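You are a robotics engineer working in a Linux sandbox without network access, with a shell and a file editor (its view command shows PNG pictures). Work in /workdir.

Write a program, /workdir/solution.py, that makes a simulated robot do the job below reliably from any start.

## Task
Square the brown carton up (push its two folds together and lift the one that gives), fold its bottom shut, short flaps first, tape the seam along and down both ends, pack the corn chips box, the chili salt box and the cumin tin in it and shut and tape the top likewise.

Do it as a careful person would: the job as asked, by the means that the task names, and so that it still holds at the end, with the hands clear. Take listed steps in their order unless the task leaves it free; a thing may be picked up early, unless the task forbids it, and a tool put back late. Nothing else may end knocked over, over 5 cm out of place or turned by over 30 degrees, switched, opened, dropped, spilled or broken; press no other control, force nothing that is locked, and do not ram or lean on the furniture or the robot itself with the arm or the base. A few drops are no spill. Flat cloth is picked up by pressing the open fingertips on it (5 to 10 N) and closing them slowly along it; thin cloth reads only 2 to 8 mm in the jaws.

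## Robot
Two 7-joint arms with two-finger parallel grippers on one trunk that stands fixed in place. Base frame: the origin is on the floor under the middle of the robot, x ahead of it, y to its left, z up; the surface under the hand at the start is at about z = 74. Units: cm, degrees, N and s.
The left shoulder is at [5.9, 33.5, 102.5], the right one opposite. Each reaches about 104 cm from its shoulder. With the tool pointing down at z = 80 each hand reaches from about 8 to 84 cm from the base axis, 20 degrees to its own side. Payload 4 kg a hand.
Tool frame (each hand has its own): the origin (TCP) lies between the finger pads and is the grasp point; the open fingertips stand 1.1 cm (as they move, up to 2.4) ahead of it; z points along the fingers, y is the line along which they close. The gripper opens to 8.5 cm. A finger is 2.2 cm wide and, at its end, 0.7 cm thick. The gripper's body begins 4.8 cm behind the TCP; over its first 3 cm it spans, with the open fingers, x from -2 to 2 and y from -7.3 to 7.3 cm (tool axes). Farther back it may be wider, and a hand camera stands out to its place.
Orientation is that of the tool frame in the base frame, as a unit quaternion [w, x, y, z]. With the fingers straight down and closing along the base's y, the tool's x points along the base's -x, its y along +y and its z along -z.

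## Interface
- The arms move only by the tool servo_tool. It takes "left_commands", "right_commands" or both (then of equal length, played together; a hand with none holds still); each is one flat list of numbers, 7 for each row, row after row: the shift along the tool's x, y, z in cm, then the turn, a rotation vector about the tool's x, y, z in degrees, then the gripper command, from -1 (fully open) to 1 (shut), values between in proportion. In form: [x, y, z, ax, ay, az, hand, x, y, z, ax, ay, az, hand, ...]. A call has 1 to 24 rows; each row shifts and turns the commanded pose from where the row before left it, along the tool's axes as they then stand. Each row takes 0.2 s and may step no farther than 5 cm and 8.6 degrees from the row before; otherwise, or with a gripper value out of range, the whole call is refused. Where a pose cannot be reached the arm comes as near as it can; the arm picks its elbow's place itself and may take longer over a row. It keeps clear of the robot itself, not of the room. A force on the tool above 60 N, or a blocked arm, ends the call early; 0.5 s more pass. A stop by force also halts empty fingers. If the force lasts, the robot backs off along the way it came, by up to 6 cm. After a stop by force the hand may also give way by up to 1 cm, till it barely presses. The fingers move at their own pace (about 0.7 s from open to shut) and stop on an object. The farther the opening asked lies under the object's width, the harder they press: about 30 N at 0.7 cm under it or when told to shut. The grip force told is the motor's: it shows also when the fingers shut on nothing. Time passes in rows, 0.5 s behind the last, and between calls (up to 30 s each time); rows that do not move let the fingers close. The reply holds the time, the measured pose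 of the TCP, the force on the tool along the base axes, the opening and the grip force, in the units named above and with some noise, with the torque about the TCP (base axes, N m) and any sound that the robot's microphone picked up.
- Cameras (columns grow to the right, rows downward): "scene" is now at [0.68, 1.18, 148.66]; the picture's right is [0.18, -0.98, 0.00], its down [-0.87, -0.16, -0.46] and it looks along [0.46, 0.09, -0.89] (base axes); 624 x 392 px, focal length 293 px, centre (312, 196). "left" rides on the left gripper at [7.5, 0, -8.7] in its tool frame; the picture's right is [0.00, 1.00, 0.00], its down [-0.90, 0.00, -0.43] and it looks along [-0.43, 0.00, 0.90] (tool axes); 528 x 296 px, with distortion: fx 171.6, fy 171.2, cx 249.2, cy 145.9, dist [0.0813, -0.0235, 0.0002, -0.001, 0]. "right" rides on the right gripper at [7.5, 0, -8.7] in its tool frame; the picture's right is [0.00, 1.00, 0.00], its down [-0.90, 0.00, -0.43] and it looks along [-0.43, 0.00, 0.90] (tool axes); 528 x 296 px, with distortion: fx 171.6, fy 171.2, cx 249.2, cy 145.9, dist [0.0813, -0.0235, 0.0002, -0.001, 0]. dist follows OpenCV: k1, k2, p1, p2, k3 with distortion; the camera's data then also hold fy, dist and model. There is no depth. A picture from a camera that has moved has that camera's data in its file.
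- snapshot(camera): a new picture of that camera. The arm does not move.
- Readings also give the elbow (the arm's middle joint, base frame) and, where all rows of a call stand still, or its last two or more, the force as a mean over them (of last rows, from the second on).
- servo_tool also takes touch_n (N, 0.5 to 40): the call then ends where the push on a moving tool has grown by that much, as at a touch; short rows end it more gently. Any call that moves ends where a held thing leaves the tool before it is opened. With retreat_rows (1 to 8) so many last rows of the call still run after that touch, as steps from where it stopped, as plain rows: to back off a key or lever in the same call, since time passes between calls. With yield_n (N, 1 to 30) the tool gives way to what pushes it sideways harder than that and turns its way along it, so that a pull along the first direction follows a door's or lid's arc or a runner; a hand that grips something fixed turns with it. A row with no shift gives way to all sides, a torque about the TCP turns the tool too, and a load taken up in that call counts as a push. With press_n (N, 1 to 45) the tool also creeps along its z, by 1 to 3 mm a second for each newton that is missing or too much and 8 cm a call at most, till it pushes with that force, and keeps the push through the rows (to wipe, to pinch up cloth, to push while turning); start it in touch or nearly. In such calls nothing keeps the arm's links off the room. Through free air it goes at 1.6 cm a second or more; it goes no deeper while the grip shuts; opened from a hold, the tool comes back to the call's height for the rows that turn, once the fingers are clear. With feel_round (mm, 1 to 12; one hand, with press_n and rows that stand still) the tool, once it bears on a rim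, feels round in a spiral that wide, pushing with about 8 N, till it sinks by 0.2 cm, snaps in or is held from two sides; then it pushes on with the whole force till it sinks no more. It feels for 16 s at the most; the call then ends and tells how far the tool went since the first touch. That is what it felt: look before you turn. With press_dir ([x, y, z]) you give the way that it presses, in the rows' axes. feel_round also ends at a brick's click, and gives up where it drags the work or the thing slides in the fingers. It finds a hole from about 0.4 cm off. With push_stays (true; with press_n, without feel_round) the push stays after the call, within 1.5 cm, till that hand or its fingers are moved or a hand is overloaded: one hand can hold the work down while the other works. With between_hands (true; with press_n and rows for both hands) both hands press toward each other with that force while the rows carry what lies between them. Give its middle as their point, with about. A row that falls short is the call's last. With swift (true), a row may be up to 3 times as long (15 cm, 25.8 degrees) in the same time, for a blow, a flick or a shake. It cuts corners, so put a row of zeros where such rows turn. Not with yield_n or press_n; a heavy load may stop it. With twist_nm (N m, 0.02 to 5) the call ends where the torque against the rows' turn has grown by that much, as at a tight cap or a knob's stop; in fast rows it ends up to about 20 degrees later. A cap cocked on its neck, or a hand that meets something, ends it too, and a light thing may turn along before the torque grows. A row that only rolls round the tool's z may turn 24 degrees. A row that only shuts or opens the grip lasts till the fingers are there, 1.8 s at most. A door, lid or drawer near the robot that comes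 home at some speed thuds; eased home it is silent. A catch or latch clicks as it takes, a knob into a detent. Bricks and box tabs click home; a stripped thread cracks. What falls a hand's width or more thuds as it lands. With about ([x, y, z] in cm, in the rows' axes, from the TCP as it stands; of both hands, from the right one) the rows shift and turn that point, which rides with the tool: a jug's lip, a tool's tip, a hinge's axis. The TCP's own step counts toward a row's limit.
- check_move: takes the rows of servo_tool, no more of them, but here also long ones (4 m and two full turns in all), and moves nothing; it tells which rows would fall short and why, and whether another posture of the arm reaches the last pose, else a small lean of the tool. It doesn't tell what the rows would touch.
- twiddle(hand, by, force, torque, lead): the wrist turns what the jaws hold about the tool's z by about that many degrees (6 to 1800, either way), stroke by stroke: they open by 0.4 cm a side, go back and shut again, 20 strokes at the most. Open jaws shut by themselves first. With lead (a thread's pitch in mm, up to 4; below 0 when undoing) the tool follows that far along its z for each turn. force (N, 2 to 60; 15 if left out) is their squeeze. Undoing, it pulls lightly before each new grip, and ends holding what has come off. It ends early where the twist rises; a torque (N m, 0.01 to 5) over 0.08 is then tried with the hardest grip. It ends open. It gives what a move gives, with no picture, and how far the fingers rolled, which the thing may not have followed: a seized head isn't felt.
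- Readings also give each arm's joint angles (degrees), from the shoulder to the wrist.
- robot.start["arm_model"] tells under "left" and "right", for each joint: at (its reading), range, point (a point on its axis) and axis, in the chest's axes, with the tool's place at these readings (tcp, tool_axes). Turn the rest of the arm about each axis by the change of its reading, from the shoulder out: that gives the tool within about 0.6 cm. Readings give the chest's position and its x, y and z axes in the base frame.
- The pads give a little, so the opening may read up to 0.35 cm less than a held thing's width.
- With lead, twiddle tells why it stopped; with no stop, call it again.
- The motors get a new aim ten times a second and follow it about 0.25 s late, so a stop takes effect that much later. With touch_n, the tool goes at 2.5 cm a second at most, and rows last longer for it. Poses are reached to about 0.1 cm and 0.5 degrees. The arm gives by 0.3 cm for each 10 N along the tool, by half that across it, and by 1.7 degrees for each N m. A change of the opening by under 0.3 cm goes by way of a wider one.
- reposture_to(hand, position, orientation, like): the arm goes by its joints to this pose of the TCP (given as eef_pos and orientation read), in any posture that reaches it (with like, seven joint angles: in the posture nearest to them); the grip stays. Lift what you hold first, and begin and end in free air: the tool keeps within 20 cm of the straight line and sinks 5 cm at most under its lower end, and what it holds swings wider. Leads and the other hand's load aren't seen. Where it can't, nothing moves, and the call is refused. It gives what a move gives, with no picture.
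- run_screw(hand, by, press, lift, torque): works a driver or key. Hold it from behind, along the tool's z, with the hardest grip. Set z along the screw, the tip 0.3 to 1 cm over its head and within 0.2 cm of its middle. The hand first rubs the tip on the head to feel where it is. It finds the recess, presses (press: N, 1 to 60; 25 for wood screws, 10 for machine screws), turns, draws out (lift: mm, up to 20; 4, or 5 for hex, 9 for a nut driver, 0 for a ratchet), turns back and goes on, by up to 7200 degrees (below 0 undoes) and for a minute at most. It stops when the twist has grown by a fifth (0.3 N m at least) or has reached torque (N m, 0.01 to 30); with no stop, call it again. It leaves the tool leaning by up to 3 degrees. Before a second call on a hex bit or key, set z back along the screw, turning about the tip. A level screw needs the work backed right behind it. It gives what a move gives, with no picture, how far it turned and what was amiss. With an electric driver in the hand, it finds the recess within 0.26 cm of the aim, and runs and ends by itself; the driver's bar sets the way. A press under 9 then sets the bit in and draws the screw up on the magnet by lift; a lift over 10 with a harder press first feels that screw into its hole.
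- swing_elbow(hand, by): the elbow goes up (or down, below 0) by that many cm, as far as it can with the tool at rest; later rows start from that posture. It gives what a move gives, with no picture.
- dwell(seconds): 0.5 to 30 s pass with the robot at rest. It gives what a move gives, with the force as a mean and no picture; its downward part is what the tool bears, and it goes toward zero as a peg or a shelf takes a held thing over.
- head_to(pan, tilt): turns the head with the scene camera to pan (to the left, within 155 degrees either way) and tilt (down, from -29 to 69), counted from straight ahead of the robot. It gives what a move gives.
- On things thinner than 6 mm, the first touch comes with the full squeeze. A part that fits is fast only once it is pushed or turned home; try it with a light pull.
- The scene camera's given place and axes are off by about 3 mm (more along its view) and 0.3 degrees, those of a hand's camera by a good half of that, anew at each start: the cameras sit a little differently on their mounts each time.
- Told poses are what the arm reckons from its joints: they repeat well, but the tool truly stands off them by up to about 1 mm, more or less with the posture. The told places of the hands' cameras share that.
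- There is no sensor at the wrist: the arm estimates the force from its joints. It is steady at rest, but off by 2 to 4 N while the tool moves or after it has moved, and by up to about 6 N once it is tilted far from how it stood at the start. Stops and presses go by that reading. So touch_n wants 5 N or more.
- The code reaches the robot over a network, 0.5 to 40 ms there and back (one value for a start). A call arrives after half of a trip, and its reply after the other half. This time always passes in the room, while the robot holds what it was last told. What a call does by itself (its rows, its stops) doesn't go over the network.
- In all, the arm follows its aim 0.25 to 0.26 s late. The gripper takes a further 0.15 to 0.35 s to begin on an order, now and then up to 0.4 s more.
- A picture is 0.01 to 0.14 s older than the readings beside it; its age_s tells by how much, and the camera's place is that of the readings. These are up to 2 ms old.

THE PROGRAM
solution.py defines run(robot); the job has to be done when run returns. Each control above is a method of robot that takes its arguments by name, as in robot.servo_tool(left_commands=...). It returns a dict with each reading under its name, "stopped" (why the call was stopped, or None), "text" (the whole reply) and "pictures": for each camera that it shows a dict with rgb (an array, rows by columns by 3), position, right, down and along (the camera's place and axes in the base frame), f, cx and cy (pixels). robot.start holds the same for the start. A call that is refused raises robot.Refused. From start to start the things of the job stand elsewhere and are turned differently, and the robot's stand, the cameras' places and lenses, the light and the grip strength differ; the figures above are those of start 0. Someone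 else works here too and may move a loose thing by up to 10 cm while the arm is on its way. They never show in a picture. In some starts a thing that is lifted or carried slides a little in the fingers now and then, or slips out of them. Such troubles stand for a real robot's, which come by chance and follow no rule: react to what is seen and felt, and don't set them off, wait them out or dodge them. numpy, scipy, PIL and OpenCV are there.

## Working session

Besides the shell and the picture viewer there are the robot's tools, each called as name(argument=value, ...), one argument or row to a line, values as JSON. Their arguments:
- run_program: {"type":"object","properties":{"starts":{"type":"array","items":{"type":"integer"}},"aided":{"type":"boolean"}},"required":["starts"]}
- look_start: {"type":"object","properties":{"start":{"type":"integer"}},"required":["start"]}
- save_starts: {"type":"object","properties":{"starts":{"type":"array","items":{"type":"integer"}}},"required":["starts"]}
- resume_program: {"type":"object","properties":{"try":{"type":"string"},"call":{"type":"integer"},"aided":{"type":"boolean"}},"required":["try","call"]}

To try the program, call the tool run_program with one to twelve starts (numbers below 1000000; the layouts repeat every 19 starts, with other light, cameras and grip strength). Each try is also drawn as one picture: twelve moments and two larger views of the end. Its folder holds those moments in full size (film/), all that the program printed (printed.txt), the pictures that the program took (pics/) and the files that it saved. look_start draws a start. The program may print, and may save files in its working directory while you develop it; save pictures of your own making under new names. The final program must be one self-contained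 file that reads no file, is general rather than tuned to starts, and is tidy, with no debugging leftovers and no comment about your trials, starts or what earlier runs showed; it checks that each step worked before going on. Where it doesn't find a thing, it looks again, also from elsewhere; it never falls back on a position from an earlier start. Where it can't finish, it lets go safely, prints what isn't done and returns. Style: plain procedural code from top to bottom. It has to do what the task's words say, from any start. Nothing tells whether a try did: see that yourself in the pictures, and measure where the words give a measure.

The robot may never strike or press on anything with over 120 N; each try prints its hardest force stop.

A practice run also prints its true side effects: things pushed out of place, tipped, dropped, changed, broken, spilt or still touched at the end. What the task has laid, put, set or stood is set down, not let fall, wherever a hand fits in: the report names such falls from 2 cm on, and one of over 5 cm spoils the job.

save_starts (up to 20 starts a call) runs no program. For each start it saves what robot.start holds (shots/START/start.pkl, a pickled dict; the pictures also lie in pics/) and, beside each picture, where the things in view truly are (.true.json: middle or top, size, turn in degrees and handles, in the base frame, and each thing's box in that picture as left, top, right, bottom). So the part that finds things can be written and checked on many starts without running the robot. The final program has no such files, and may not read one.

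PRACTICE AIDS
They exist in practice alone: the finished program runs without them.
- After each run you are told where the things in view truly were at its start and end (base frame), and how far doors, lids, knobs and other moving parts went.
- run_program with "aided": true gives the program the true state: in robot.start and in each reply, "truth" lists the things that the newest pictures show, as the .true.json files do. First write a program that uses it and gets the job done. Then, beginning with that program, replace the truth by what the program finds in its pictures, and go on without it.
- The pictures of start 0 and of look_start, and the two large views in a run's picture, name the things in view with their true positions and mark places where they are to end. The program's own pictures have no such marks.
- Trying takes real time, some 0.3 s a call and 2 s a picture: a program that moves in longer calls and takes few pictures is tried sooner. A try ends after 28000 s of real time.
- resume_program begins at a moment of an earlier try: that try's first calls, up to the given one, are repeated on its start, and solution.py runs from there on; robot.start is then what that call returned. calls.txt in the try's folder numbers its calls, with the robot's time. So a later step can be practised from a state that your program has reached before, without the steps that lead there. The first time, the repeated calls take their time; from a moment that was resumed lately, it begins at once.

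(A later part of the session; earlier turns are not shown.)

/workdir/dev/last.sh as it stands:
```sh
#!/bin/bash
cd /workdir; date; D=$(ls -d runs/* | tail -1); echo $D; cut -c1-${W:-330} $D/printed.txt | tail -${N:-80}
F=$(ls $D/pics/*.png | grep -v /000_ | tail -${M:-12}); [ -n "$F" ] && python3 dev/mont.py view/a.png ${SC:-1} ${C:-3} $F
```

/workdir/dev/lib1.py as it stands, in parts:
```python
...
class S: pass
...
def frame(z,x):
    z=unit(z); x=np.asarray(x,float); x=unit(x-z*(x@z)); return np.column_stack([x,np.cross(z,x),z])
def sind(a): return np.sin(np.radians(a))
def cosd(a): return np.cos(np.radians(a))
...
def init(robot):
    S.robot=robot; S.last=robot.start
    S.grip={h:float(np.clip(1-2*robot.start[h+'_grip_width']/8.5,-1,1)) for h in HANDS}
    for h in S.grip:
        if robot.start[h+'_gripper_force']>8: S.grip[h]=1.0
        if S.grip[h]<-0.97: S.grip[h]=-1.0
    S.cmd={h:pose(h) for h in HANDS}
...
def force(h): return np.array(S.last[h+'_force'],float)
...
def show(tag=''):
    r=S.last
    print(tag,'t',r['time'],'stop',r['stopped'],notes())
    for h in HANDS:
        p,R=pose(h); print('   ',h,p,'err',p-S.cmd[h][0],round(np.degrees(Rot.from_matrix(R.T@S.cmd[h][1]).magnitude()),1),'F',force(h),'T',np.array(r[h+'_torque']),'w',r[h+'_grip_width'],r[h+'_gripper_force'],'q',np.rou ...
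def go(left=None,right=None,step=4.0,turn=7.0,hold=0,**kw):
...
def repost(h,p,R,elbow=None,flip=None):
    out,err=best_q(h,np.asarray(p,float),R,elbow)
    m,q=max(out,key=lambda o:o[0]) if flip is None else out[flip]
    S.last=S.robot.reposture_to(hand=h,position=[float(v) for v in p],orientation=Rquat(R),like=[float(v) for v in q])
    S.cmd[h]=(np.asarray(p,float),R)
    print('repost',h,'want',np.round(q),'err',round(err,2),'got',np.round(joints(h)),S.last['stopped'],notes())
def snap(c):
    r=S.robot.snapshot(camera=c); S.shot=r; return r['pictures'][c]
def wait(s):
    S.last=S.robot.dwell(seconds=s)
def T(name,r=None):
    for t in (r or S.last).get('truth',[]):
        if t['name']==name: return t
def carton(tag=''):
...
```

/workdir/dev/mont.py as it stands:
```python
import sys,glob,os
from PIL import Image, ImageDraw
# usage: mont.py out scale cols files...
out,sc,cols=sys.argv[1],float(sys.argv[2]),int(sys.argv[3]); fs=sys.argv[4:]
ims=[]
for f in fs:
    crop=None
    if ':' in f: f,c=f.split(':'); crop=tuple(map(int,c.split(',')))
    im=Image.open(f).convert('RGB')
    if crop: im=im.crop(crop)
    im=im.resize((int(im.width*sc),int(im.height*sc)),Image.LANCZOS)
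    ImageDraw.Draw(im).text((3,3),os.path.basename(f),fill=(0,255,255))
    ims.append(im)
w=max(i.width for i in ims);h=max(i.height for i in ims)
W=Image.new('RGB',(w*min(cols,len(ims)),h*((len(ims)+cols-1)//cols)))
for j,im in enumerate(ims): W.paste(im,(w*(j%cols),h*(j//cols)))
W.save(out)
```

View /workdir/view/lay.png

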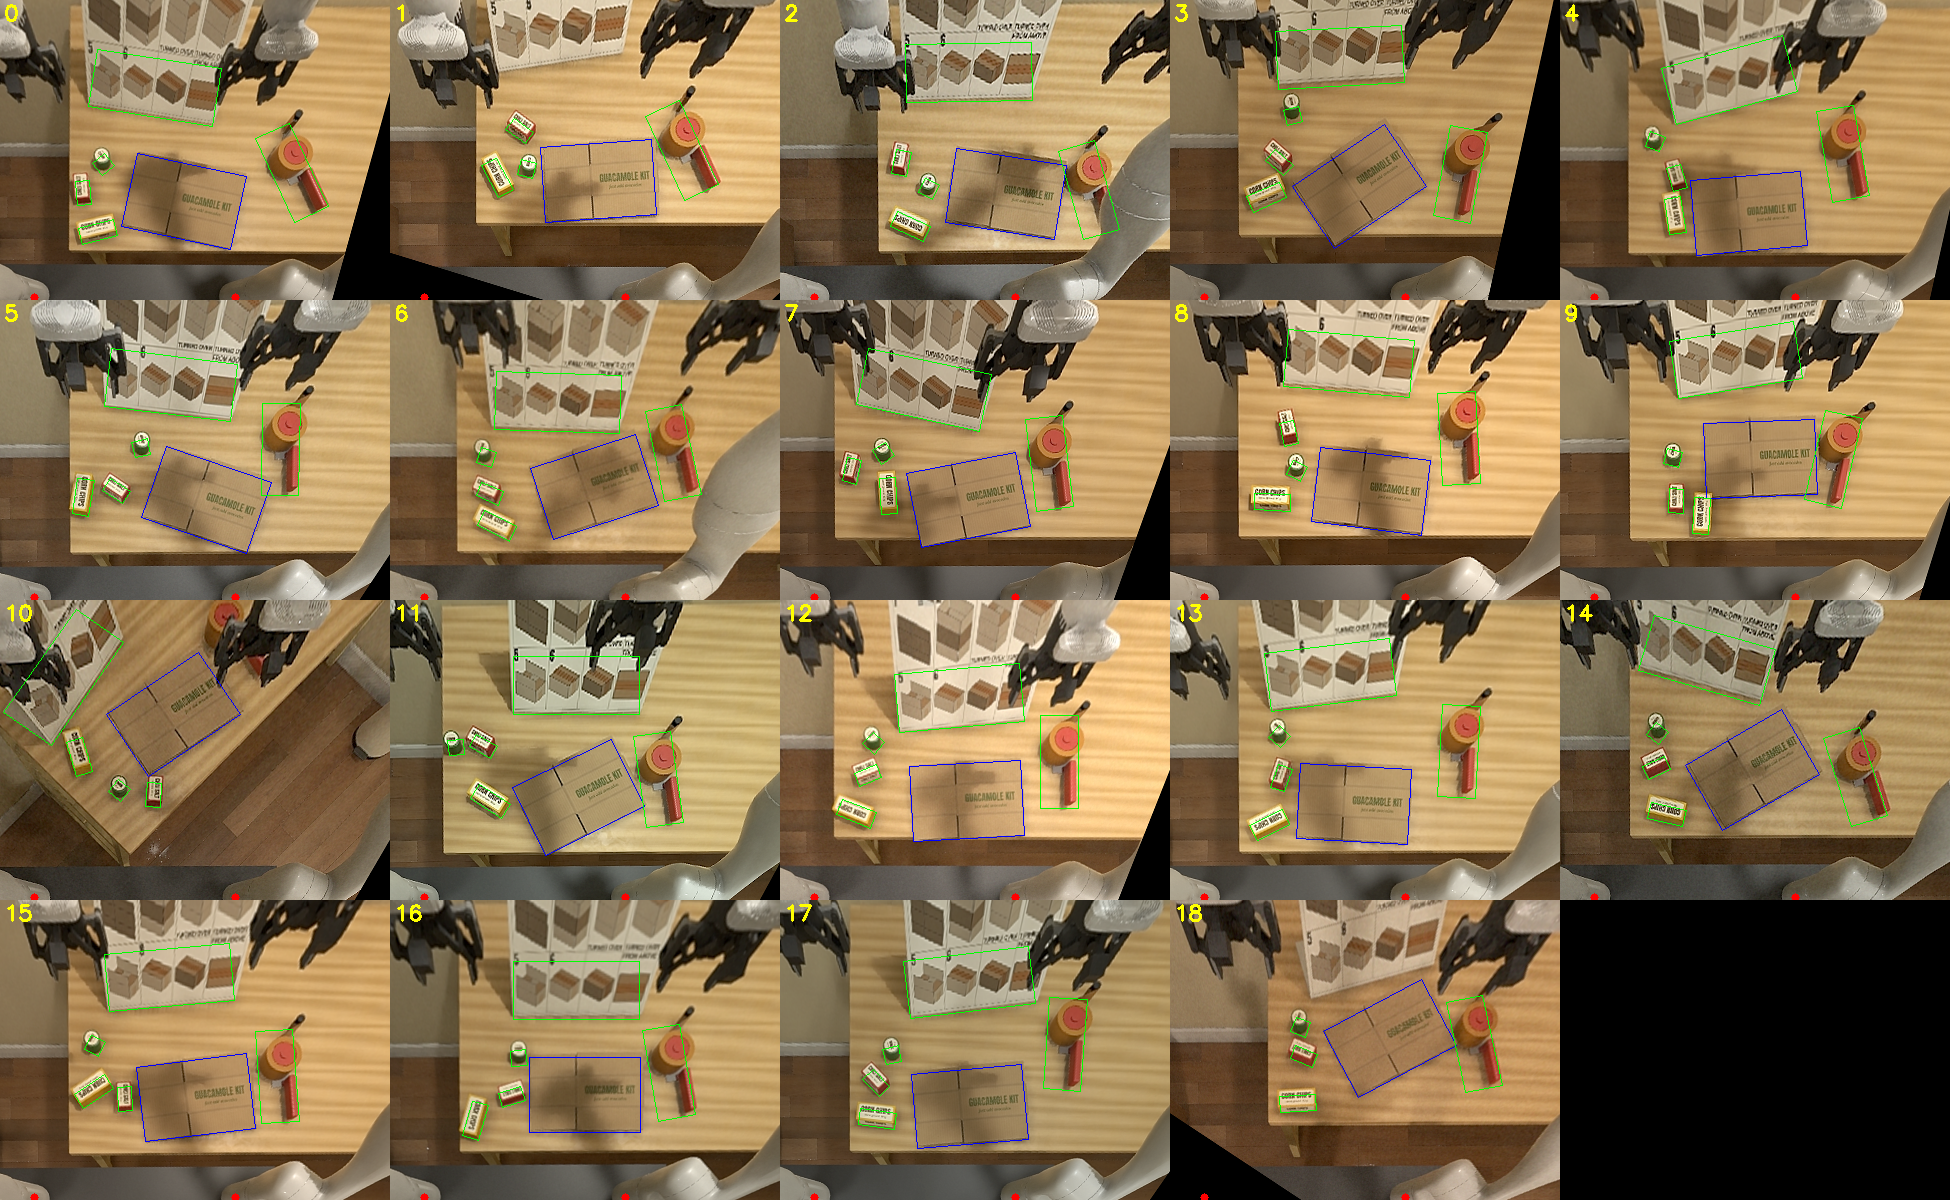

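```bash
cd /workdir && cat > dev/e7.py <<'E'
def run(robot):
    init(robot)
    t=T('brown carton'); c=np.array(t['centre']); c[2]=74; a=np.radians(t['yaw']); u=np.array([np.cos(a),np.sin(a),0]); v=np.cross(Z,u)
    A=c-11.2*u; B=c+11*u
    def stop(s,tl,h=0.25):
        R=frame(-Z*cosd(tl)+u*sind(tl),-u)
        return (A+s*u+(h+2.2*sind(tl))*Z-R@np.array([-1.1,0,1.1]),R,-1)
    tl=14
    RR=frame(-Z*cosd(tl)-u*sind(tl),-v); o=RR[:,1]*np.sign(RR[:,1]@u)
    def tip(p): return (p-RR[:,2]*1.1-o*4.25,RR,-1)
    def hook(s,th,down=0):
        C=B+s*u+u*(15*cosd(th)+0.3)+Z*(15*sind(th)+0.75-down)
        return tip(C+RR[:,2]*8.5*np.tan(np.radians(tl)))
    C=c+26.2*u; hr=.35
    repost('left',*stop(-1.5,3,15)[:2]); repost('right',*tip(C+1.5*u+15*Z)[:2])
    go(left=[stop(-1.5,3)],right=[tip(C+1.5*u+hr*Z)],step=2); show('down'); carton()
    go(left=[stop(0,3)],right=[tip(C+hr*Z)],step=0.3); carton('touch')
    for d in(.3,.6,.9,1.2,1.5):
        go(right=[tip(C-d*u+hr*Z)],step=0.15,hold=2); carton(f'push {d}')
        if force('right')@u>6: break
    def arc(s,th):
        q=np.radians(th); return tip(B+u*(s+15*np.cos(q)+0.2-d+min(1,th/30)*(d-.2))+Z*(hr+15*np.sin(q)-min(1.2,th/20)))
    for th in [5,10,15,20,30]:
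        go(right=[arc(0,th)],step=0.6); carton(f'th {th}')
    snap('scene')
    for s,th,tt in [(0,40,8),(2,50,12),(6,60,18),(10,70,25),(13,80,32),(14,90,36),(14,98,36)]:
        go(left=[stop(s,tt)],right=[arc(s,th)],step=0.8,turn=3); carton(f'th {th}')
    snap('scene'); show()
    for dn in(0,.2,.4,.6):
        go(right=[hook(s,100,dn)],step=.3,hold=2); carton('press')
        if force('right')[2]>5: break
    go(left=[stop(s-3,36,1),stop(s-6,20,22)],step=2); carton('left off'); snap('scene')
    for th in(110,120,130,140,148,155):
        go(right=[hook(s,th-4,dn),hook(s,th,dn)],step=.8); carton(f'{th}')
    snap('scene')
    for th in(140,130,120,110,100,90):
        go(right=[hook(s,th+5,dn-.3),hook(s,th,dn-.3 if th>105 else -.6)],step=.8); carton(f'{th}')
    p,R,_=hook(s,90,-6)
    go(right=[(p+3*u,R)],step=1); carton('off'); wait(3); carton('off')
    snap('scene')
E
cat dev/lib1.py dev/e7.py > solution.py
```

```text
(no output)
```

run_program(
  starts=[0],
  aided=true,
)

```text
start 0: the program ran to its end; ended at 75 s after 42 calls; force stops 3, the hardest at 63 N; side effects: none; picture: runs/013_start0/film.png
truly, at the start (base frame, cm): brown carton middle [39.3, -9.0, 74.2], turned -102.0 degrees; corn chips box middle [27.6, 12.2, 76.0], turned -76.0 degrees; brown carton inside top [35.0, -8.1, 81.8], turned -102.0 degrees; chili salt box middle [40.7, 17.2, 75.8], turned 5.0 degrees; cumin tin middle [50.2, 10.6, 75.9], turned -141.0 degrees; brown carton back top flap middle [44.9, -25.5, 75.1], turned to 0.0 degrees (shut 90.0, open 0.0); brown carton back wall middle [36.2, -23.7, 75.1], turned to 178.0 degrees (shut 90.0, open 0.0); brown carton front top flap middle [48.0, -10.9, 74.2], turned to 0.0 degrees (shut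 90.0, open 0.0); brown carton left top flap middle [48.4, -7.4, 74.8], turned to 0.0 degrees (shut 90.0, open 0.0); brown carton left wall middle [40.1, -5.6, 74.8], turned to 2.0 degrees (shut 90.0, open 0.0); brown carton back bottom flap middle [27.5, -21.8, 75.1], turned to 0.0 degrees (shut 90.0, open 0.0); brown carton front bottom flap middle [30.7, -7.2, 74.2], turned to 0.0 degrees (shut 90.0, open 0.0); red tape gun middle [47.4, -52.3, 76.9], turned 25.0 degrees; carton leaflet middle [75.8, -6.7, 87.3], turned -99.0 degrees; brown carton left bottom flap middle [31.8, -3.8, 74.8], turned to 0.0 degrees (shut 90.0, open 0.0)
truly, at the end (base frame, cm): brown carton middle [40.9, -6.1, 74.2], turned -101.0 degrees; corn chips box middle [27.5, 12.4, 76.0], turned -75.0 degrees; brown carton inside top [36.5, -5.2, 81.9], turned -101.0 degrees; chili salt box middle [40.7, 17.2, 75.8], turned 5.0 degrees; cumin tin middle [50.2, 10.6, 75.9], turned -141.0 degrees; brown carton left wall middle [41.6, -2.6, 74.8], turned to 2.0 degrees (shut 90.0, open 0.0); brown carton left bottom flap middle [33.3, -0.9, 74.8], turned to 0.6 degrees (shut 90.0, open 0.0); brown carton front bottom flap middle [32.2, -4.3, 74.2], turned to -0.2 degrees (shut 90.0, open 0.0); brown carton left top flap middle [49.9, -4.3, 74.8], turned to 0.0 degrees (shut 90.0, open 0.0); brown carton front top flap middle [49.6, -7.8, 74.2], turned to 0.1 degrees (shut 90.0, open 0.0); brown carton back wall middle [37.9, -20.7, 75.1], turned to 178.0 degrees (shut 90.0, open 0.0); brown carton back bottom flap middle [29.2, -19.0, 75.1], turned to 0.4 degrees (shut 90.0, open 0.0); brown carton back top flap middle [46.6, -22.5, 75.1], turned to 0.4 degrees (shut 90.0, open 0.0); red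 tape gun middle [47.4, -52.3, 76.9], turned 25.0 degrees; carton leaflet middle [75.8, -6.7, 87.3], turned -99.0 degrees
truly, parts that move: brown carton back top flap turns from 90 (shut) to 0 (open) degrees: 0 at the start, 0 to 0.4 on the way, 0.4 at the end; brown carton back wall turns from 90 (shut) to 0 (open) degrees: 178 at the start, 177.5 to 178 on the way, 178 at the end; brown carton front top flap turns from 90 (shut) to 0 (open) degrees: 0 at the start, 0 to 0.4 on the way, 0.1 at the end; brown carton left top flap turns from 90 (shut) to 0 (open) degrees: 0 at the start, -0.2 to 0 on the way, 0 at the end; brown carton left wall turns from 90 (shut) to 0 (open) degrees: 2 at the start, 2 to 2.6 on the way, 2 at the end; brown carton back bottom flap turns from 90 (shut) to 0 (open) degrees: 0 at the start, 0 to 0.4 on the way, 0.4 at the end; brown carton front bottom flap turns from 90 (shut) to 0 (open) degrees: 0 at the start, -0.7 to 0 on the way, -0.2 at the end; brown carton left bottom flap turns from 90 (shut) to 0 (open) degrees: 0 at the start, -0.1 to 0.9 on the way, 0.6 at the end
tops so far: 6, the hardest at 63 N', 'stopped in row 5 (left hand): the held thing left the tool; the commanded pose is now the measured one']
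110 t54.2 c [40.9, -6.1, 74.2] yaw -101.0 tilt 0 | bF-0 bK0 bL1 tF0 tK0 tL0 wK178 wL2 | FL [-1.2  0.6 -0.5] FR [0.9 1.4 0.1] ['stops so far: 6, the hardest at 63 N']
120 t55.6 c [40.9, -6.1, 74.2] yaw -101.0 tilt 0 | bF-0 bK0 bL1 tF0 tK0 tL0 wK178 wL2 | FL [-0.8  0.1 -0.3] FR [ 2.8 -0.1 -0.1] ['stops so far: 6, the hardest at 63 N']
130 t56.9 c [40.9, -6.1, 74.2] yaw -101.0 tilt 0 | bF-0 bK0 bL1 tF0 tK0 tL0 wK178 wL2 | FL [-1.9 -0.8 -0.5] FR [-0.5 -0.1 -1. ] ['stops so far: 6, the hardest at 63 N']
140 t58.2 c [40.9, -6.1, 74.2] yaw -101.0 tilt 0 | bF-0 bK0 bL1 tF0 tK0 tL0 wK178 wL2 | FL [-1.7 -0.3 -0.8] FR [ 1.7  2.1 -0.3] ['stops so far: 6, the hardest at 63 N']
148 t59.6 c [40.9, -6.1, 74.2] yaw -101.0 tilt 0 | bF-0 bK0 bL1 tF0 tK0 tL0 wK178 wL2 | FL [-1.9 -1.  -0.9] FR [ 2.5 -1.8 -1.3] ['stops so far: 6, the hardest at 63 N']
155 t60.7 c [40.9, -6.1, 74.2] yaw -101.0 tilt 0 | bF-0 bK0 bL1 tF0 tK0 tL0 wK178 wL2 | FL [-1.8 -0.6 -0.4] FR [ 1.4  0.4 -1.6] ['stops so far: 6, the hardest at 63 N']
140 t62.5 c [40.9, -6.1, 74.2] yaw -101.0 tilt 0 | bF-0 bK0 bL1 tF0 tK0 tL0 wK178 wL2 | FL [-1.6 -0.1 -1.2] FR [ 0.6 -0.3 -2.5] ['stops so far: 6, the hardest at 63 N']
130 t63.8 c [40.9, -6.1, 74.2] yaw -101.0 tilt 0 | bF-0 bK0 bL1 tF0 tK0 tL0 wK178 wL2 | FL [-1.8  0.4 -1.7] FR [1.7 1.9 0. ] ['stops so far: 6, the hardest at 63 N']
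120 t65.2 c [40.9, -6.1, 74.2] yaw -101.0 tilt 0 | bF-0 bK0 bL1 tF0 tK0 tL0 wK178 wL2 | FL [-0.9  0.3 -0.9] FR [ 2.   1.6 -0.9] ['stops so far: 6, the hardest at 63 N']
110 t66.5 c [40.9, -6.1, 74.2] yaw -101.0 tilt 0 | bF-0 bK0 bL1 tF0 tK0 tL0 wK178 wL2 | FL [-1.   0.4 -0.4] FR [2.2 1.2 0.2] ['stops so far: 6, the hardest at 63 N']
100 t67.8 c [40.9, -6.1, 74.2] yaw -101.0 tilt 0 | bF-0 bK0 bL1 tF0 tK0 tL0 wK178 wL2 | FL [-0.2  1.  -0.6] FR [ 2.5  1.8 -1.7] ['stops so far: 6, the hardest at 63 N']
90 t69.2 c [40.9, -6.1, 74.2] yaw -101.0 tilt 0 | bF-0 bK0 bL1 tF0 tK0 tL0 wK178 wL2 | FL [-0.1  0.3 -0.1] FR [ 1.5  1.  -2.9] ['stops so far: 6, the hardest at 63 N']
off t71.1 c [40.9, -6.1, 74.2] yaw -101.0 tilt 0 | bF-0 bK0 bL1 tF0 tK0 tL0 wK178 wL2 | FL [-1.7  0.3 -0.2] FR [ 3.9 -0.5 -2. ] ['stops so far: 6, the hardest at 63 N']
off t74.7 c [40.9, -6.1, 74.2] yaw -101.0 tilt 0 | bF-0 bK0 bL1 tF0 tK0 tL0 wK178 wL2 | FL [-1.9  0.2 -0.9] FR [ 3.  -0.5 -1.1] ['stops so far: 6, the hardest at 63 N']
```

```bash
cd /workdir && W=200 N=70 M=6 SC=1 C=3 bash dev/last.sh
```

```text
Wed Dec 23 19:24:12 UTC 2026
runs/013_start0
repost left want [   1.   42.  -59.   96. -142.  -62.   31.] err 0.0 got [   0.   43.  -60.   96. -141.  -63.   31.] None []
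repost right want [-74.  42. -92. 127.  38.  54. 128.] err 0.0 got [-74.  43. -93. 127.  39.  54. 128.] None []
down t 15.7 stop None []
    left [42.11  4.53 75.38] err [-0.07 -0.02 -0.03] 0.3 F [ 0.8 -0.2 -0.3] T [0.03 0.19 0.17] w 8.53 0.0 q [   8   54  -46  104 -128  -44   21] el [ 40.  29. 127.]
    right [ 34.38 -32.28  76.46] err [0.04 0.04 0.01] 0.1 F [0.2 2.2 0.9] T [-0.4   0.18  0.17] w 8.53 0.1 q [-53  50 -57 137  73  28 106] el [ 25. -59. 130.]
 t15.7 c [39.3, -9.0, 74.2] yaw -102.0 tilt 0 | bF0 bK0 bL0 tF0 tK0 tL0 wK178 wL2 | FL [ 0.8 -0.2 -0.3] FR [0.2 2.2 0.9] 
touch t17.2 c [39.3, -9.0, 74.2] yaw -102.0 tilt 0 | bF0 bK0 bL0 tF0 tK0 tL0 wK178 wL2 | FL [-0.5 -0.4 -1.7] FR [-1.4 -0.6 -1. ] 
push 0.3 t18.5 c [39.3, -9.0, 74.2] yaw -102.0 tilt 0 | bF0 bK0 bL0 tF0 tK0 tL0 wK178 wL2 | FL [ 0.3 -0.6 -1.4] FR [-0.7 -0.1 -1. ] 
push 0.6 t19.9 c [39.4, -8.7, 74.2] yaw -102.0 tilt 0 | bF0 bK0 bL0 tF0 tK0 tL0 wK178 wL2 | FL [ 0.6  1.8 -2.2] FR [ 0.5 -1.9 -1.5] 
push 0.9 t21.2 c [39.4, -8.6, 74.2] yaw -102.0 tilt 0 | bF0 bK0 bL0 tF0 tK0 tL0 wK178 wL2 | FL [ 1.6  3.1 -1.1] FR [-0.6 -5.1 -0.2] 
push 1.2 t22.5 c [39.5, -8.4, 74.2] yaw -102.0 tilt 0 | bF0 bK0 bL0 tF0 tK0 tL0 wK178 wL2 | FL [ 0.8  6.  -0.2] FR [-0.5 -8.6  0.2] 
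th 5 t23.5 c [39.5, -8.5, 74.5] yaw -102.0 tilt 2 | bF0 bK0 bL0 tF0 tK0 tL0 wK178 wL2 | FL [ 0.8  6.2 -0.8] FR [-0.4 -6.8 -1.3] 
th 10 t24.4 c [39.5, -8.5, 74.8] yaw -102.0 tilt 3 | bF0 bK0 bL0 tF0 tK0 tL0 wK178 wL2 | FL [ 0.8  7.  -0.7] FR [ 0.2 -3.2  0.3] 
th 15 t25.3 c [39.5, -8.5, 75.1] yaw -102.0 tilt 5 | bF0 bK0 bL0 tF0 tK0 tL0 wK178 wL2 | FL [ 0.4  6.9 -0.5] FR [-0.3 -6.2 -1.1] 
th 20 t26.3 c [39.5, -8.4, 75.4] yaw -102.0 tilt 6 | bF0 bK0 bL0 tF0 tK0 tL0 wK178 wL2 | FL [ 0.1  7.3 -0.5] FR [ 0.8 -5.1 -1.9] 
th 30 t27.6 c [39.5, -8.1, 76.1] yaw -102.0 tilt 10 | bF0 bK0 bL0 tF0 tK0 tL0 wK178 wL2 | FL [1.4 9.7 0.8] FR [  1.2 -10.5  -0.3] 
th 40 t29.0 c [39.7, -7.4, 76.7] yaw -102.0 tilt 13 | bF0 bK0 bL0 tF0 tK0 tL0 wK178 wL2 | FL [ 3.1 18.4 -1.2] FR [ -2.7 -21.2   2.9] 
th 50 t30.1 c [39.5, -8.1, 77.3] yaw -102.0 tilt 17 | bF0 bK0 bL0 tF0 tK0 tL0 wK178 wL2 | FL [ 4.6 29.   0.6] FR [ -2.9 -23.8   4.4] 
  !! stopped in row 5 (left hand): the arm was blocked (hand on something outside); the commanded pose is now the measured one ['stops so far: 1', 'stopped in row 5 (left hand): the arm was blocked (h
th 60 t32.2 c [38.9, -10.1, 77.7] yaw -102.0 tilt 19 | bF0 bK0 bL0 tF0 tK0 tL0 wK178 wL2 | FL [-0.2  1.9  2. ] FR [ 0.3 -4.6  0.4] ['stops so far: 1', 'stopped in row 5 (left hand): the arm was blocke
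  !! stopped in row 11 (left hand): the force on the tool passed its limit at 60 N (the readings are from after the stop); the commanded pose is now the measured one ['stops so far: 2, the hardest at 
th 70 t35.4 c [38.2, -13.9, 79.3] yaw -101.0 tilt 27 | bF-0 bK0 bL0 tF0 tK0 tL-0 wK178 wL3 | FL [0.8 2.1 2.1] FR [ 1.5 -2.6  0.1] ['stops so far: 2, the hardest at 60 N', 'stopped in row 11 (left hand
  !! stopped in row 9 (left hand): the arm was blocked (hand on something outside); the commanded pose is now the measured one ['stops so far: 3, the hardest at 60 N', 'stopped in row 9 (left hand): t
th 80 t38.2 c [38.3, -14.9, 79.5] yaw -101.0 tilt 29 | bF-0 bK0 bL-0 tF0 tK0 tL-0 wK178 wL2 | FL [-1.5  2.3  0.8] FR [ 1.8 -4.   0.8] ['stops so far: 3, the hardest at 60 N', 'stopped in row 9 (left h
  !! stopped in row 8 (left hand): the force on the tool passed its limit at 63 N (the readings are from after the stop); the commanded pose is now the measured one ['stops so far: 4, the hardest at 6
th 90 t40.5 c [38.5, -14.9, 79.6] yaw -102.0 tilt 30 | bF-0 bK0 bL0 tF0 tK0 tL-0 wK178 wL2 | FL [-0.3  0.8  5.4] FR [ 0.5 -3.7  1.8] ['stops so far: 4, the hardest at 63 N', 'stopped in row 8 (left ha
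  !! stopped in row 7 (left hand): the force on the tool passed its limit at 63 N (the readings are from after the stop); the commanded pose is now the measured one ['stops so far: 5, the hardest at 6
th 98 t42.6 c [38.2, -14.9, 79.6] yaw -104.0 tilt 30 | bF-0 bK0 bL1 tF0 tK0 tL-0 wK178 wL2 | FL [-1.4  1.1  4.3] FR [ 1.4 -3.6  2.6] ['stops so far: 5, the hardest at 63 N', 'stopped in row 7 (left ha
 t 42.6 stop stopped in row 7 (left hand): the force on the tool passed its limit at 63 N (the readings are from after the stop); the commanded pose is now the measured one ['stops so far: 5, the hard
    left [40.   -5.87 76.14] err [0. 0. 0.] 0.0 F [-1.4  1.1  4.3] T [-0.28  0.16  0.09] w 8.65 1.9 q [  -4   68  -61  105 -123  -28   26] el [ 45.  36. 119.]
    right [ 33.38 -31.8   90.32] err [0. 0. 0.] 0.0 F [ 1.4 -3.6  2.6] T [-0.08  0.26  0.42] w 8.59 1.7 q [-67  42 -91 127  41  57 120] el [ 16. -59. 134.]
  !! stopped in row 20 (right hand): the arm was blocked; the commanded pose is now the measured one ['stops so far: 6, the hardest at 63 N', 'stopped in row 20 (right hand): the arm was blocked; the 
press t47.7 c [38.7, -13.2, 79.3] yaw -104.0 tilt 28 | bF-0 bK0 bL1 tF0 tK0 tL-0 wK178 wL2 | FL [1.  3.6 4.7] FR [ 1.5 -3.   1. ] ['stops so far: 6, the hardest at 63 N', 'stopped in row 20 (right han
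press t51.4 c [39.3, -11.9, 79.3] yaw -103.0 tilt 28 | bF-0 bK0 bL1 tF0 tK0 tL-0 wK178 wL2 | FL [ 3.6 23.5 10.3] FR [ -3.4 -32.1  17.8] ['stops so far: 6, the hardest at 63 N']
  !! stopped in row 5 (left hand): the held thing left the tool; the commanded pose is now the measured one ['stops so far: 6, the hardest at 63 N', 'stopped in row 5 (left hand): the held thing left 
left off t52.9 c [40.4, -7.8, 78.4] yaw -103.0 tilt 23 | bF-1 bK0 bL1 tF0 tK0 tL-0 wK178 wL2 | FL [-1.7  0.8 -1.2] FR [-0.1  0.1 -1.5] ['stops so far: 6, the hardest at 63 N', 'stopped in row 5 (left 
110 t54.2 c [40.9, -6.1, 74.2] yaw -101.0 tilt 0 | bF-0 bK0 bL1 tF0 tK0 tL0 wK178 wL2 | FL [-1.2  0.6 -0.5] FR [0.9 1.4 0.1] ['stops so far: 6, the hardest at 63 N']
120 t55.6 c [40.9, -6.1, 74.2] yaw -101.0 tilt 0 | bF-0 bK0 bL1 tF0 tK0 tL0 wK178 wL2 | FL [-0.8  0.1 -0.3] FR [ 2.8 -0.1 -0.1] ['stops so far: 6, the hardest at 63 N']
130 t56.9 c [40.9, -6.1, 74.2] yaw -101.0 tilt 0 | bF-0 bK0 bL1 tF0 tK0 tL0 wK178 wL2 | FL [-1.9 -0.8 -0.5] FR [-0.5 -0.1 -1. ] ['stops so far: 6, the hardest at 63 N']
140 t58.2 c [40.9, -6.1, 74.2] yaw -101.0 tilt 0 | bF-0 bK0 bL1 tF0 tK0 tL0 wK178 wL2 | FL [-1.7 -0.3 -0.8] FR [ 1.7  2.1 -0.3] ['stops so far: 6, the hardest at 63 N']
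148 t59.6 c [40.9, -6.1, 74.2] yaw -101.0 tilt 0 | bF-0 bK0 bL1 tF0 tK0 tL0 wK178 wL2 | FL [-1.9 -1.  -0.9] FR [ 2.5 -1.8 -1.3] ['stops so far: 6, the hardest at 63 N']
155 t60.7 c [40.9, -6.1, 74.2] yaw -101.0 tilt 0 | bF-0 bK0 bL1 tF0 tK0 tL0 wK178 wL2 | FL [-1.8 -0.6 -0.4] FR [ 1.4  0.4 -1.6] ['stops so far: 6, the hardest at 63 N']
140 t62.5 c [40.9, -6.1, 74.2] yaw -101.0 tilt 0 | bF-0 bK0 bL1 tF0 tK0 tL0 wK178 wL2 | FL [-1.6 -0.1 -1.2] FR [ 0.6 -0.3 -2.5] ['stops so far: 6, the hardest at 63 N']
130 t63.8 c [40.9, -6.1, 74.2] yaw -101.0 tilt 0 | bF-0 bK0 bL1 tF0 tK0 tL0 wK178 wL2 | FL [-1.8  0.4 -1.7] FR [1.7 1.9 0. ] ['stops so far: 6, the hardest at 63 N']
120 t65.2 c [40.9, -6.1, 74.2] yaw -101.0 tilt 0 | bF-0 bK0 bL1 tF0 tK0 tL0 wK178 wL2 | FL [-0.9  0.3 -0.9] FR [ 2.   1.6 -0.9] ['stops so far: 6, the hardest at 63 N']
110 t66.5 c [40.9, -6.1, 74.2] yaw -101.0 tilt 0 | bF-0 bK0 bL1 tF0 tK0 tL0 wK178 wL2 | FL [-1.   0.4 -0.4] FR [2.2 1.2 0.2] ['stops so far: 6, the hardest at 63 N']
100 t67.8 c [40.9, -6.1, 74.2] yaw -101.0 tilt 0 | bF-0 bK0 bL1 tF0 tK0 tL0 wK178 wL2 | FL [-0.2  1.  -0.6] FR [ 2.5  1.8 -1.7] ['stops so far: 6, the hardest at 63 N']
90 t69.2 c [40.9, -6.1, 74.2] yaw -101.0 tilt 0 | bF-0 bK0 bL1 tF0 tK0 tL0 wK178 wL2 | FL [-0.1  0.3 -0.1] FR [ 1.5  1.  -2.9] ['stops so far: 6, the hardest at 63 N']
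off t71.1 c [40.9, -6.1, 74.2] yaw -101.0 tilt 0 | bF-0 bK0 bL1 tF0 tK0 tL0 wK178 wL2 | FL [-1.7  0.3 -0.2] FR [ 3.9 -0.5 -2. ] ['stops so far: 6, the hardest at 63 N']
off t74.7 c [40.9, -6.1, 74.2] yaw -101.0 tilt 0 | bF-0 bK0 bL1 tF0 tK0 tL0 wK178 wL2 | FL [-1.9  0.2 -0.9] FR [ 3.  -0.5 -1.1] ['stops so far: 6, the hardest at 63 N']
```

View /workdir/view/a.png

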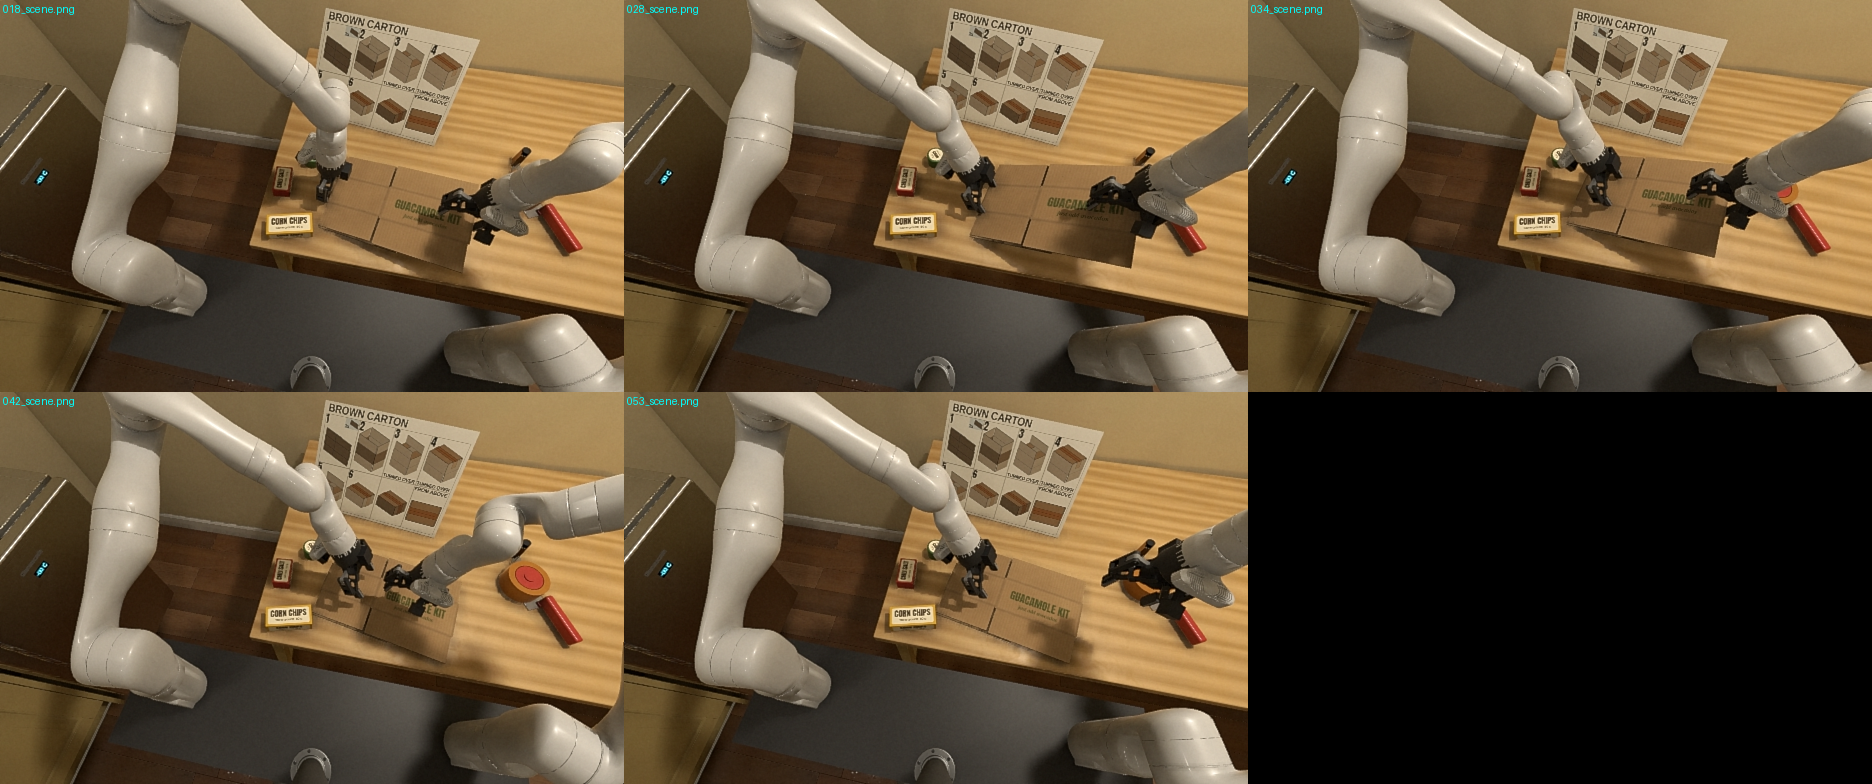

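```bash
cd /workdir && for r in 003 004 005; do echo == $r; grep -v "^    \|repost" runs/${r}_start0/printed.txt | cut -c1-175 | sed 's/bF[-0-9]* bK[-0-9]* bL[-0-9]* //; s/tF[-0-9]* tK[-0-9]* tL[-0-9]* //' | head -32; done; cat dev/e1.py
```

```text
== 003
rolled t 9.0 stop None
down t 11.6 stop None
 c [39.3, -9.0, 74.2] yaw -102.0 tilt 0 | lw 2, lbf 0, ltf 0, kw 178, kbf 0, fbf 0, ktf 0, ftf 0,  | FL [-4.7  0.4 15.6] FR [2.2 1.2 7.7]  []
touch c [39.3, -9.0, 74.2] yaw -102.0 tilt 0 | rw 2, lw 2, rbf -0, rtf -0, kw 178, ltf 0, lbf 0, kbf 0, ktf 0, ftf 0, fbf 0,  | FL [-5.2 19.5 34.2] FR [-0.3 -6.5 14.4]  []
push c [39.3, -9.0, 74.2] yaw -102.0 tilt 0 | rw 2, lw 2, rbf -0, rtf -0, kw 178, ltf 0, lbf 0, kbf 0, ktf 0, ftf 0, fbf 0,  | FL [-5.1 19.8 33.8] FR [ 0.4 -9.1 15.1]  []
th 5 c [39.4, -8.4, 74.2] yaw -102.0 tilt 0 | rw 2, lw 2, rbf -0, kw 178, rtf -0, ltf 0, lbf 0, kbf 0, ktf 0, ftf 0, fbf 0,  | FL [-0.9 -0.1  2.7] FR [1.9 1.8 0.1] stopped in 
th 10 c [39.4, -8.4, 74.2] yaw -102.0 tilt 0 | rw 2, lw 2, ltf 0, rbf -0, rtf -0, kw 178, lbf 0, kbf 0, ktf 0, ftf 0, fbf 0,  | FL [-1.6  0.2  3.2] FR [-1.   0.3 -2.2]  []
th 15 c [39.4, -8.4, 74.2] yaw -102.0 tilt 0 | lw 2, rw 2, ltf 0, rbf -0, kw 178, rtf -0, lbf 0, kbf 0, ktf 0, ftf 0, fbf 0,  | FL [-1.3  0.4  3.3] FR [ 1.   1.4 -1.6]  []
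th 20 c [39.4, -8.4, 74.2] yaw -102.0 tilt 0 | lw 2, rw 2, ltf 0, kw 178, lbf 0, rbf -0, rtf -0, kbf 0, ktf 0, ftf 0, fbf 0,  | FL [-1.5  0.4  3.2] FR [3.1 0.3 0. ]  []
th 30 c [39.4, -8.4, 74.2] yaw -102.0 tilt 0 | lw 2, rw 2, ltf 0, kw 178, lbf 0, rbf -0, rtf -0, kbf 0, ktf 0, ftf 0, fbf 0,  | FL [-0.5  0.4  2.4] FR [ 0.4  0.4 -0.1]  []
th 45 c [39.4, -8.4, 74.2] yaw -102.0 tilt 0 | lw 2, rw 2, ltf 0, lbf 0, kw 178, rtf -0, rbf -0, ftf 0, ktf 0, kbf 0, fbf 0,  | FL [-0.5  0.7  2.5] FR [ 0.2  0.8 -0.6]  []
th 60 c [39.4, -8.4, 74.2] yaw -102.0 tilt 0 | lw 2, ltf 0, rw 2, lbf 0, kw 178, rbf -0, rtf -0, ftf 0, kbf 0, ktf 0, fbf 0,  | FL [-1.4  1.3  3. ] FR [-0.2  0.4 -2.2]  []
th 75 c [39.4, -8.4, 74.2] yaw -102.0 tilt 0 | lw 2, ltf 0, lbf 0, kw 178, rw 2, ftf 0, fbf 0, kbf 0, ktf 0, rbf -0, rtf -0,  | FL [-1.4  1.4  3.5] FR [1.5 0.  0.7]  []
th 90 c [39.4, -8.4, 74.2] yaw -102.0 tilt 0 | lw 2, ltf 0, lbf 0, kw 178, rw 2, ftf 0, fbf 0, kbf 0, ktf 0, rbf -0, rtf -0,  | FL [-1.9  1.1  3.4] FR [ 0.4 -1.  -1. ]  []
sq t 28.9 stop None
rel c [39.4, -8.4, 74.2] yaw -102.0 tilt 0 | lw 2, ltf 0, lbf 0, kw 178, rw 2, ftf 0, fbf 0, rbf -0, rtf -0, kbf 0, ktf 0,  | FL [-1.9  1.2  2.7] FR [ 2.8  2.2 -1. ]  []
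wait c [39.4, -8.4, 74.2] yaw -102.0 tilt 0 | lw 2, ltf 0, lbf 0, kw 178, rw 2, ftf 0, fbf 0, rbf -0, rtf -0, kbf 0, ktf 0,  | FL [-2.3  1.2  2.8] FR [ 3.5  1.4 -0.8]  []
wait c [39.4, -8.4, 74.2] yaw -102.0 tilt 0 | lw 2, ltf 0, lbf 0, kw 178, rw 2, ftf 0, fbf 0, rbf -0, rtf -0, kbf 0, ktf 0,  | FL [-2.1  1.2  3.2] FR [ 3.7  1.2 -0.6]  []
wait c [39.4, -8.4, 74.2] yaw -102.0 tilt 0 | lw 2, ltf 0, lbf 0, kw 178, rw 2, ftf 0, fbf 0, rbf -0, rtf -0, kbf 0, ktf 0,  | FL [-2.2  1.4  3.2] FR [ 3.8  0.7 -0.5]  []
== 004
down t 32.0 stop None []
 t32.0 c [39.3, -9.0, 74.2] yaw -102.0 tilt 0 | wK178 wL2 | FL [-1.7  0.5 -0.7] FR [ 1.6 -0.4 -0.5] 
touch t33.5 c [39.3, -9.0, 74.2] yaw -102.0 tilt 0 | wK178 wL2 | FL [-1.6 -1.1  0.7] FR [ 2.7 -1.1  0.6] 
push t34.4 c [39.4, -8.9, 74.2] yaw -102.0 tilt 0 | wK178 wL2 | FL [-1.9 -1.   0.4] FR [ 3.2 -0.2  0.7] 
th 5 t35.4 c [39.4, -8.8, 74.2] yaw -102.0 tilt 0 | wK178 wL2 | FL [-1.  -0.6 -0.4] FR [ 1.9  2.  -2. ] 
th 10 t36.3 c [39.4, -8.7, 74.2] yaw -102.0 tilt 0 | wK178 wL2 | FL [-0.4 -0.3  0.8] FR [ 1.7  0.  -1.3] 
th 15 t37.2 c [39.4, -8.7, 74.2] yaw -102.0 tilt 0 | wK178 wL2 | FL [0.7 0.2 1.2] FR [ 2.3  0.1 -1.6] 
th 20 t38.2 c [39.4, -8.7, 74.2] yaw -102.0 tilt 0 | wK178 wL2 | FL [-0.1  0.7  0.5] FR [ 2.4  0.5 -1.8] 
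th 30 t39.6 c [39.4, -8.7, 74.2] yaw -102.0 tilt 0 | wK178 wL2 | FL [-1.1 -0.4  0.4] FR [ 1.1  0.2 -2.5] 
th 45 t41.5 c [39.4, -8.7, 74.2] yaw -102.0 tilt 0 | wK178 wL2 | FL [-1.6 -0.2  0.3] FR [ 1.2 -0.3 -1.5] 
th 60 t43.5 c [39.4, -8.7, 74.2] yaw -102.0 tilt 0 | wK178 wL2 | FL [-1.9  0.3 -0.4] FR [-0.3  1.3 -1. ] 
th 75 t45.4 c [39.4, -8.7, 74.2] yaw -102.0 tilt 0 | wK178 wL2 | FL [-1.4 -0.1 -0.8] FR [ 0.8 -1.5 -0.1] 
th 90 t47.4 c [39.4, -8.7, 74.2] yaw -102.0 tilt 0 | wK178 wL2 | FL [-0.2 -0.3 -0.5] FR [ 0.5 -2.2 -0.5] 
sq t 47.4 stop None []
rel t50.0 c [39.4, -8.7, 74.2] yaw -102.0 tilt 0 | wK178 wL2 | FL [-0.4 -0.8 -1.5] FR [1.7 2.1 0.8] 
wait t52.5 c [39.4, -8.7, 74.2] yaw -102.0 tilt 0 | wK178 wL2 | FL [ 0.4 -0.7 -1.6] FR [2.3 2.1 0.6] 
wait t55.0 c [39.4, -8.7, 74.2] yaw -102.0 tilt 0 | wK178 wL2 | FL [ 0.7 -0.3 -2.1] FR [2.3 1.9 0.5] 
wait t57.6 c [39.4, -8.7, 74.2] yaw -102.0 tilt 0 | wK178 wL2 | FL [ 0.4 -0.7 -1.6] FR [2.2 2.  0.9] 
== 005
down t 27.6 stop None []
 t27.6 c [39.3, -9.0, 74.2] yaw -102.0 tilt 0 | wK178 wL2 | FL [ 0.1 -0.1 -1.4] FR [ 4.   0.8 -1.2] 
touch t29.1 c [39.3, -9.0, 74.2] yaw -102.0 tilt 0 | wK178 wL2 | FL [-0.2 -0.3 -0.4] FR [ 0.2 -2.7 -2.3] 
push 0.3 t30.5 c [39.3, -9.0, 74.2] yaw -102.0 tilt 0 | wK178 wL2 | FL [-0.5  0.1 -1.3] FR [ 1.  -1.8 -2.6] 
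push 0.6 t31.8 c [39.4, -8.7, 74.2] yaw -102.0 tilt 0 | wK178 wL2 | FL [-0.1  2.8 -1. ] FR [ 1.7 -2.2 -2.2] 
push 0.9 t33.1 c [39.4, -8.6, 74.2] yaw -102.0 tilt 0 | wK178 wL2 | FL [-0.2  4.4 -0.6] FR [ 1.5 -5.  -2.5] 
push 1.2 t34.5 c [39.5, -8.4, 74.2] yaw -102.0 tilt 0 | wK178 wL2 | FL [ 0.2  6.5 -0.4] FR [ 1.4 -8.5 -1.4] 
th 5 t35.4 c [39.5, -8.4, 74.4] yaw -102.0 tilt 1 | wK178 wL2 | FL [ 1.   7.1 -0.1] FR [ 0.9 -6.7 -3.4] 
th 10 t36.4 c [39.5, -8.3, 74.7] yaw -102.0 tilt 3 | wK178 wL2 | FL [2.3 7.5 1.1] FR [ 0.  -8.3 -1.2] 
th 15 t37.3 c [39.5, -8.3, 75.0] yaw -102.0 tilt 4 | wK178 wL2 | FL [2.9 9.6 2.1] FR [  0.3 -10.4  -1.1] 
th 20 t38.2 c [39.5, -8.1, 75.3] yaw -102.0 tilt 6 | wK178 wL2 | FL [ 1.6 10.8  1.1] FR [  0.3 -12.2  -0.5] 
tilt t40.0 c [39.5, -8.1, 75.6] yaw -102.0 tilt 5 | wK178 wL2 | FL [ 1.  11.3 -1.3] FR [ -1.5 -10.5   0.3] 
th 30 t41.3 c [39.6, -7.6, 76.2] yaw -102.0 tilt 8 | wK178 wL2 | FL [ 0.9 16.7 -0.3] FR [ -2.9 -17.7   1.1] 
th 45 t43.3 c [39.7, -6.9, 76.1] yaw -103.0 tilt 8 | wK165 wL15 | FL [ 3.2 27.1  1.7] FR [ -8.  -28.2   3.6] 
th 60 t45.2 c [39.4, -8.9, 74.5] yaw -102.0 tilt 2 | wK116 wL64 | FL [ 0.1  2.2 -2. ] FR [ 1.6 -3.9 -1. ] 
th 75 t47.2 c [39.4, -9.0, 74.6] yaw -102.0 tilt 1 | bR-0 wK101 wL79 | FL [ 0.7  2.2 -1.5] FR [-0.8 -2.5 -0.3] 
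th 90 t49.1 c [38.8, -11.7, 75.0] yaw -102.0 tilt 2 | bR-0 wK74 wL106 | FL [-0.1  7.9 -2.4] FR [ 0.4 -8.5 -0.2] 
sq t 49.1 stop None []
rel t51.7 c [39.4, -9.0, 74.2] yaw -102.0 tilt 0 | bR-0 tR-0 wK110 wL70 wR70 | FL [ 0.2  0.5 -1.2] FR [ 3.5  0.9 -1.7] 
wait t54.2 c [39.4, -9.0, 74.2] yaw -102.0 tilt 0 | bR-0 tR-0 wK111 wL69 wR69 | FL [ 0.7  0.9 -1.3] FR [ 2.2  0.4 -1.3] 
wait t56.8 c [39.4, -9.0, 74.2] yaw -102.0 tilt 0 | bR-0 tR-0 wK111 wL69 wR69 | FL [ 0.7  0.6 -1.2] FR [ 2.1  0.3 -1.3] 
wait t59.3 c [39.4, -9.0, 74.2] yaw -102.0 tilt 0 | bR-0 tR-0 wK111 wL69 wR69 | FL [ 0.4  0.2 -1.3] FR [ 2.4  0.4 -1.2] 
def run(robot):
    init(robot)
    print(robot.start.keys()); print(robot.start.get('truth'))
    t=time.time()
    go(left=[([50,-2,100],frame([1,0,-0.05],[0,0,1])if 0 else frame([0.6,0,-0.8],[-1,0,0]),1)])
    show('a'); print(S.last['text']); print(S.last.keys(), S.last['pictures'].keys(), time.time()-t)
    snap('left')
    go(right=[([52,-52,86],DOWN,-1)]); show('b'); snap('right')
    go(right=[([60,-50,83],DOWN,-1)]); show('b'); snap('right')
    go(right=[([63,-47,83],rot(Z,90)@DOWN,-1)]); show('b'); snap('right')
    go(right=[([56,-54,83],rot(Z,-90)@DOWN,-1)]); show('b'); snap('right')
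    print(S.shot['text'])
    print(time.time()-t)
```

```bash
cd /workdir && cat > dev/e8.py <<'E'
def run(robot):
    init(robot)
    tl=14
    for tL,hL,hR,pre in [(8,.4,1.0,12),(8,.4,.35,12),(3,.25,1.0,12),(8,.55,1.15,12),(8,.4,.8,12),(8,.4,1.0,25)]:
        snap('scene')
        t=T('brown carton',S.shot) or T('brown carton'); c=np.array(t['centre']); c[2]=74; a=np.radians(t['yaw']); u=np.array([np.cos(a),np.sin(a),0]); v=np.cross(Z,u)
        A=c-11.0*u; B=c+11*u; C=c+26.0*u
        def stop(s,h):
            R=frame(-Z*cosd(tL)+u*sind(tL),-u)
            return (A+s*u+h*Z-R@np.array([-1.1,0,1.1]),R,-1)
        RR=frame(-Z*cosd(tl)-u*sind(tl),-v); o=RR[:,1]*np.sign(RR[:,1]@u)
        def tip(p): return (p-RR[:,2]*1.1-o*4.25,RR,-1)
        go(left=[stop(-1,3),stop(-1,hL)],right=[tip(C+1*u+3*Z),tip(C+u+hR*Z)],step=2)
        d=0
        for k in range(12):
            go(left=[stop(d,hL)],right=[tip(C-d*u+hR*Z)],step=0.3,hold=2)
            F=(force('right')-force('left'))@u/2
            if F>pre-1: break
            d+=min(.6,(pre-F)/22)
        print('==',tL,hL,hR,'d',round(d,2),'F',round(F,1))
        def arc(th): return tip(B+u*(15*cosd(th)-d)+Z*(hR+15*sind(th)))
        for th in(3,6,10,15,20,25,30,35,40):
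            go(right=[arc(th)],step=.5,hold=1)
            w=T('brown carton left wall')['now']; t=T('brown carton')
            print('  ',th,'w',w,'tilt',t and t['tilt'],t and t['centre'][2],'F',round((force('right')-force('left'))@u/2,1),force('right')[2])
            if w>12 or S.last['stopped']: break
        go(right=[arc(x) for x in np.linspace(th,0,6)],step=1)
        go(left=[stop(-1,hL),stop(-1,3)],right=[tip(C+u+hR*Z),tip(C+u+4*Z)],step=1)
        go(right=[tip(C-5*u+4*Z),tip(C-5*u+1.3*Z),tip(C-5*u+1.3*Z),tip(C-5*u+4*Z)],step=1); carton('flat')
E
cat dev/lib1.py dev/e8.py > solution.py
```

```text
(no output)
```

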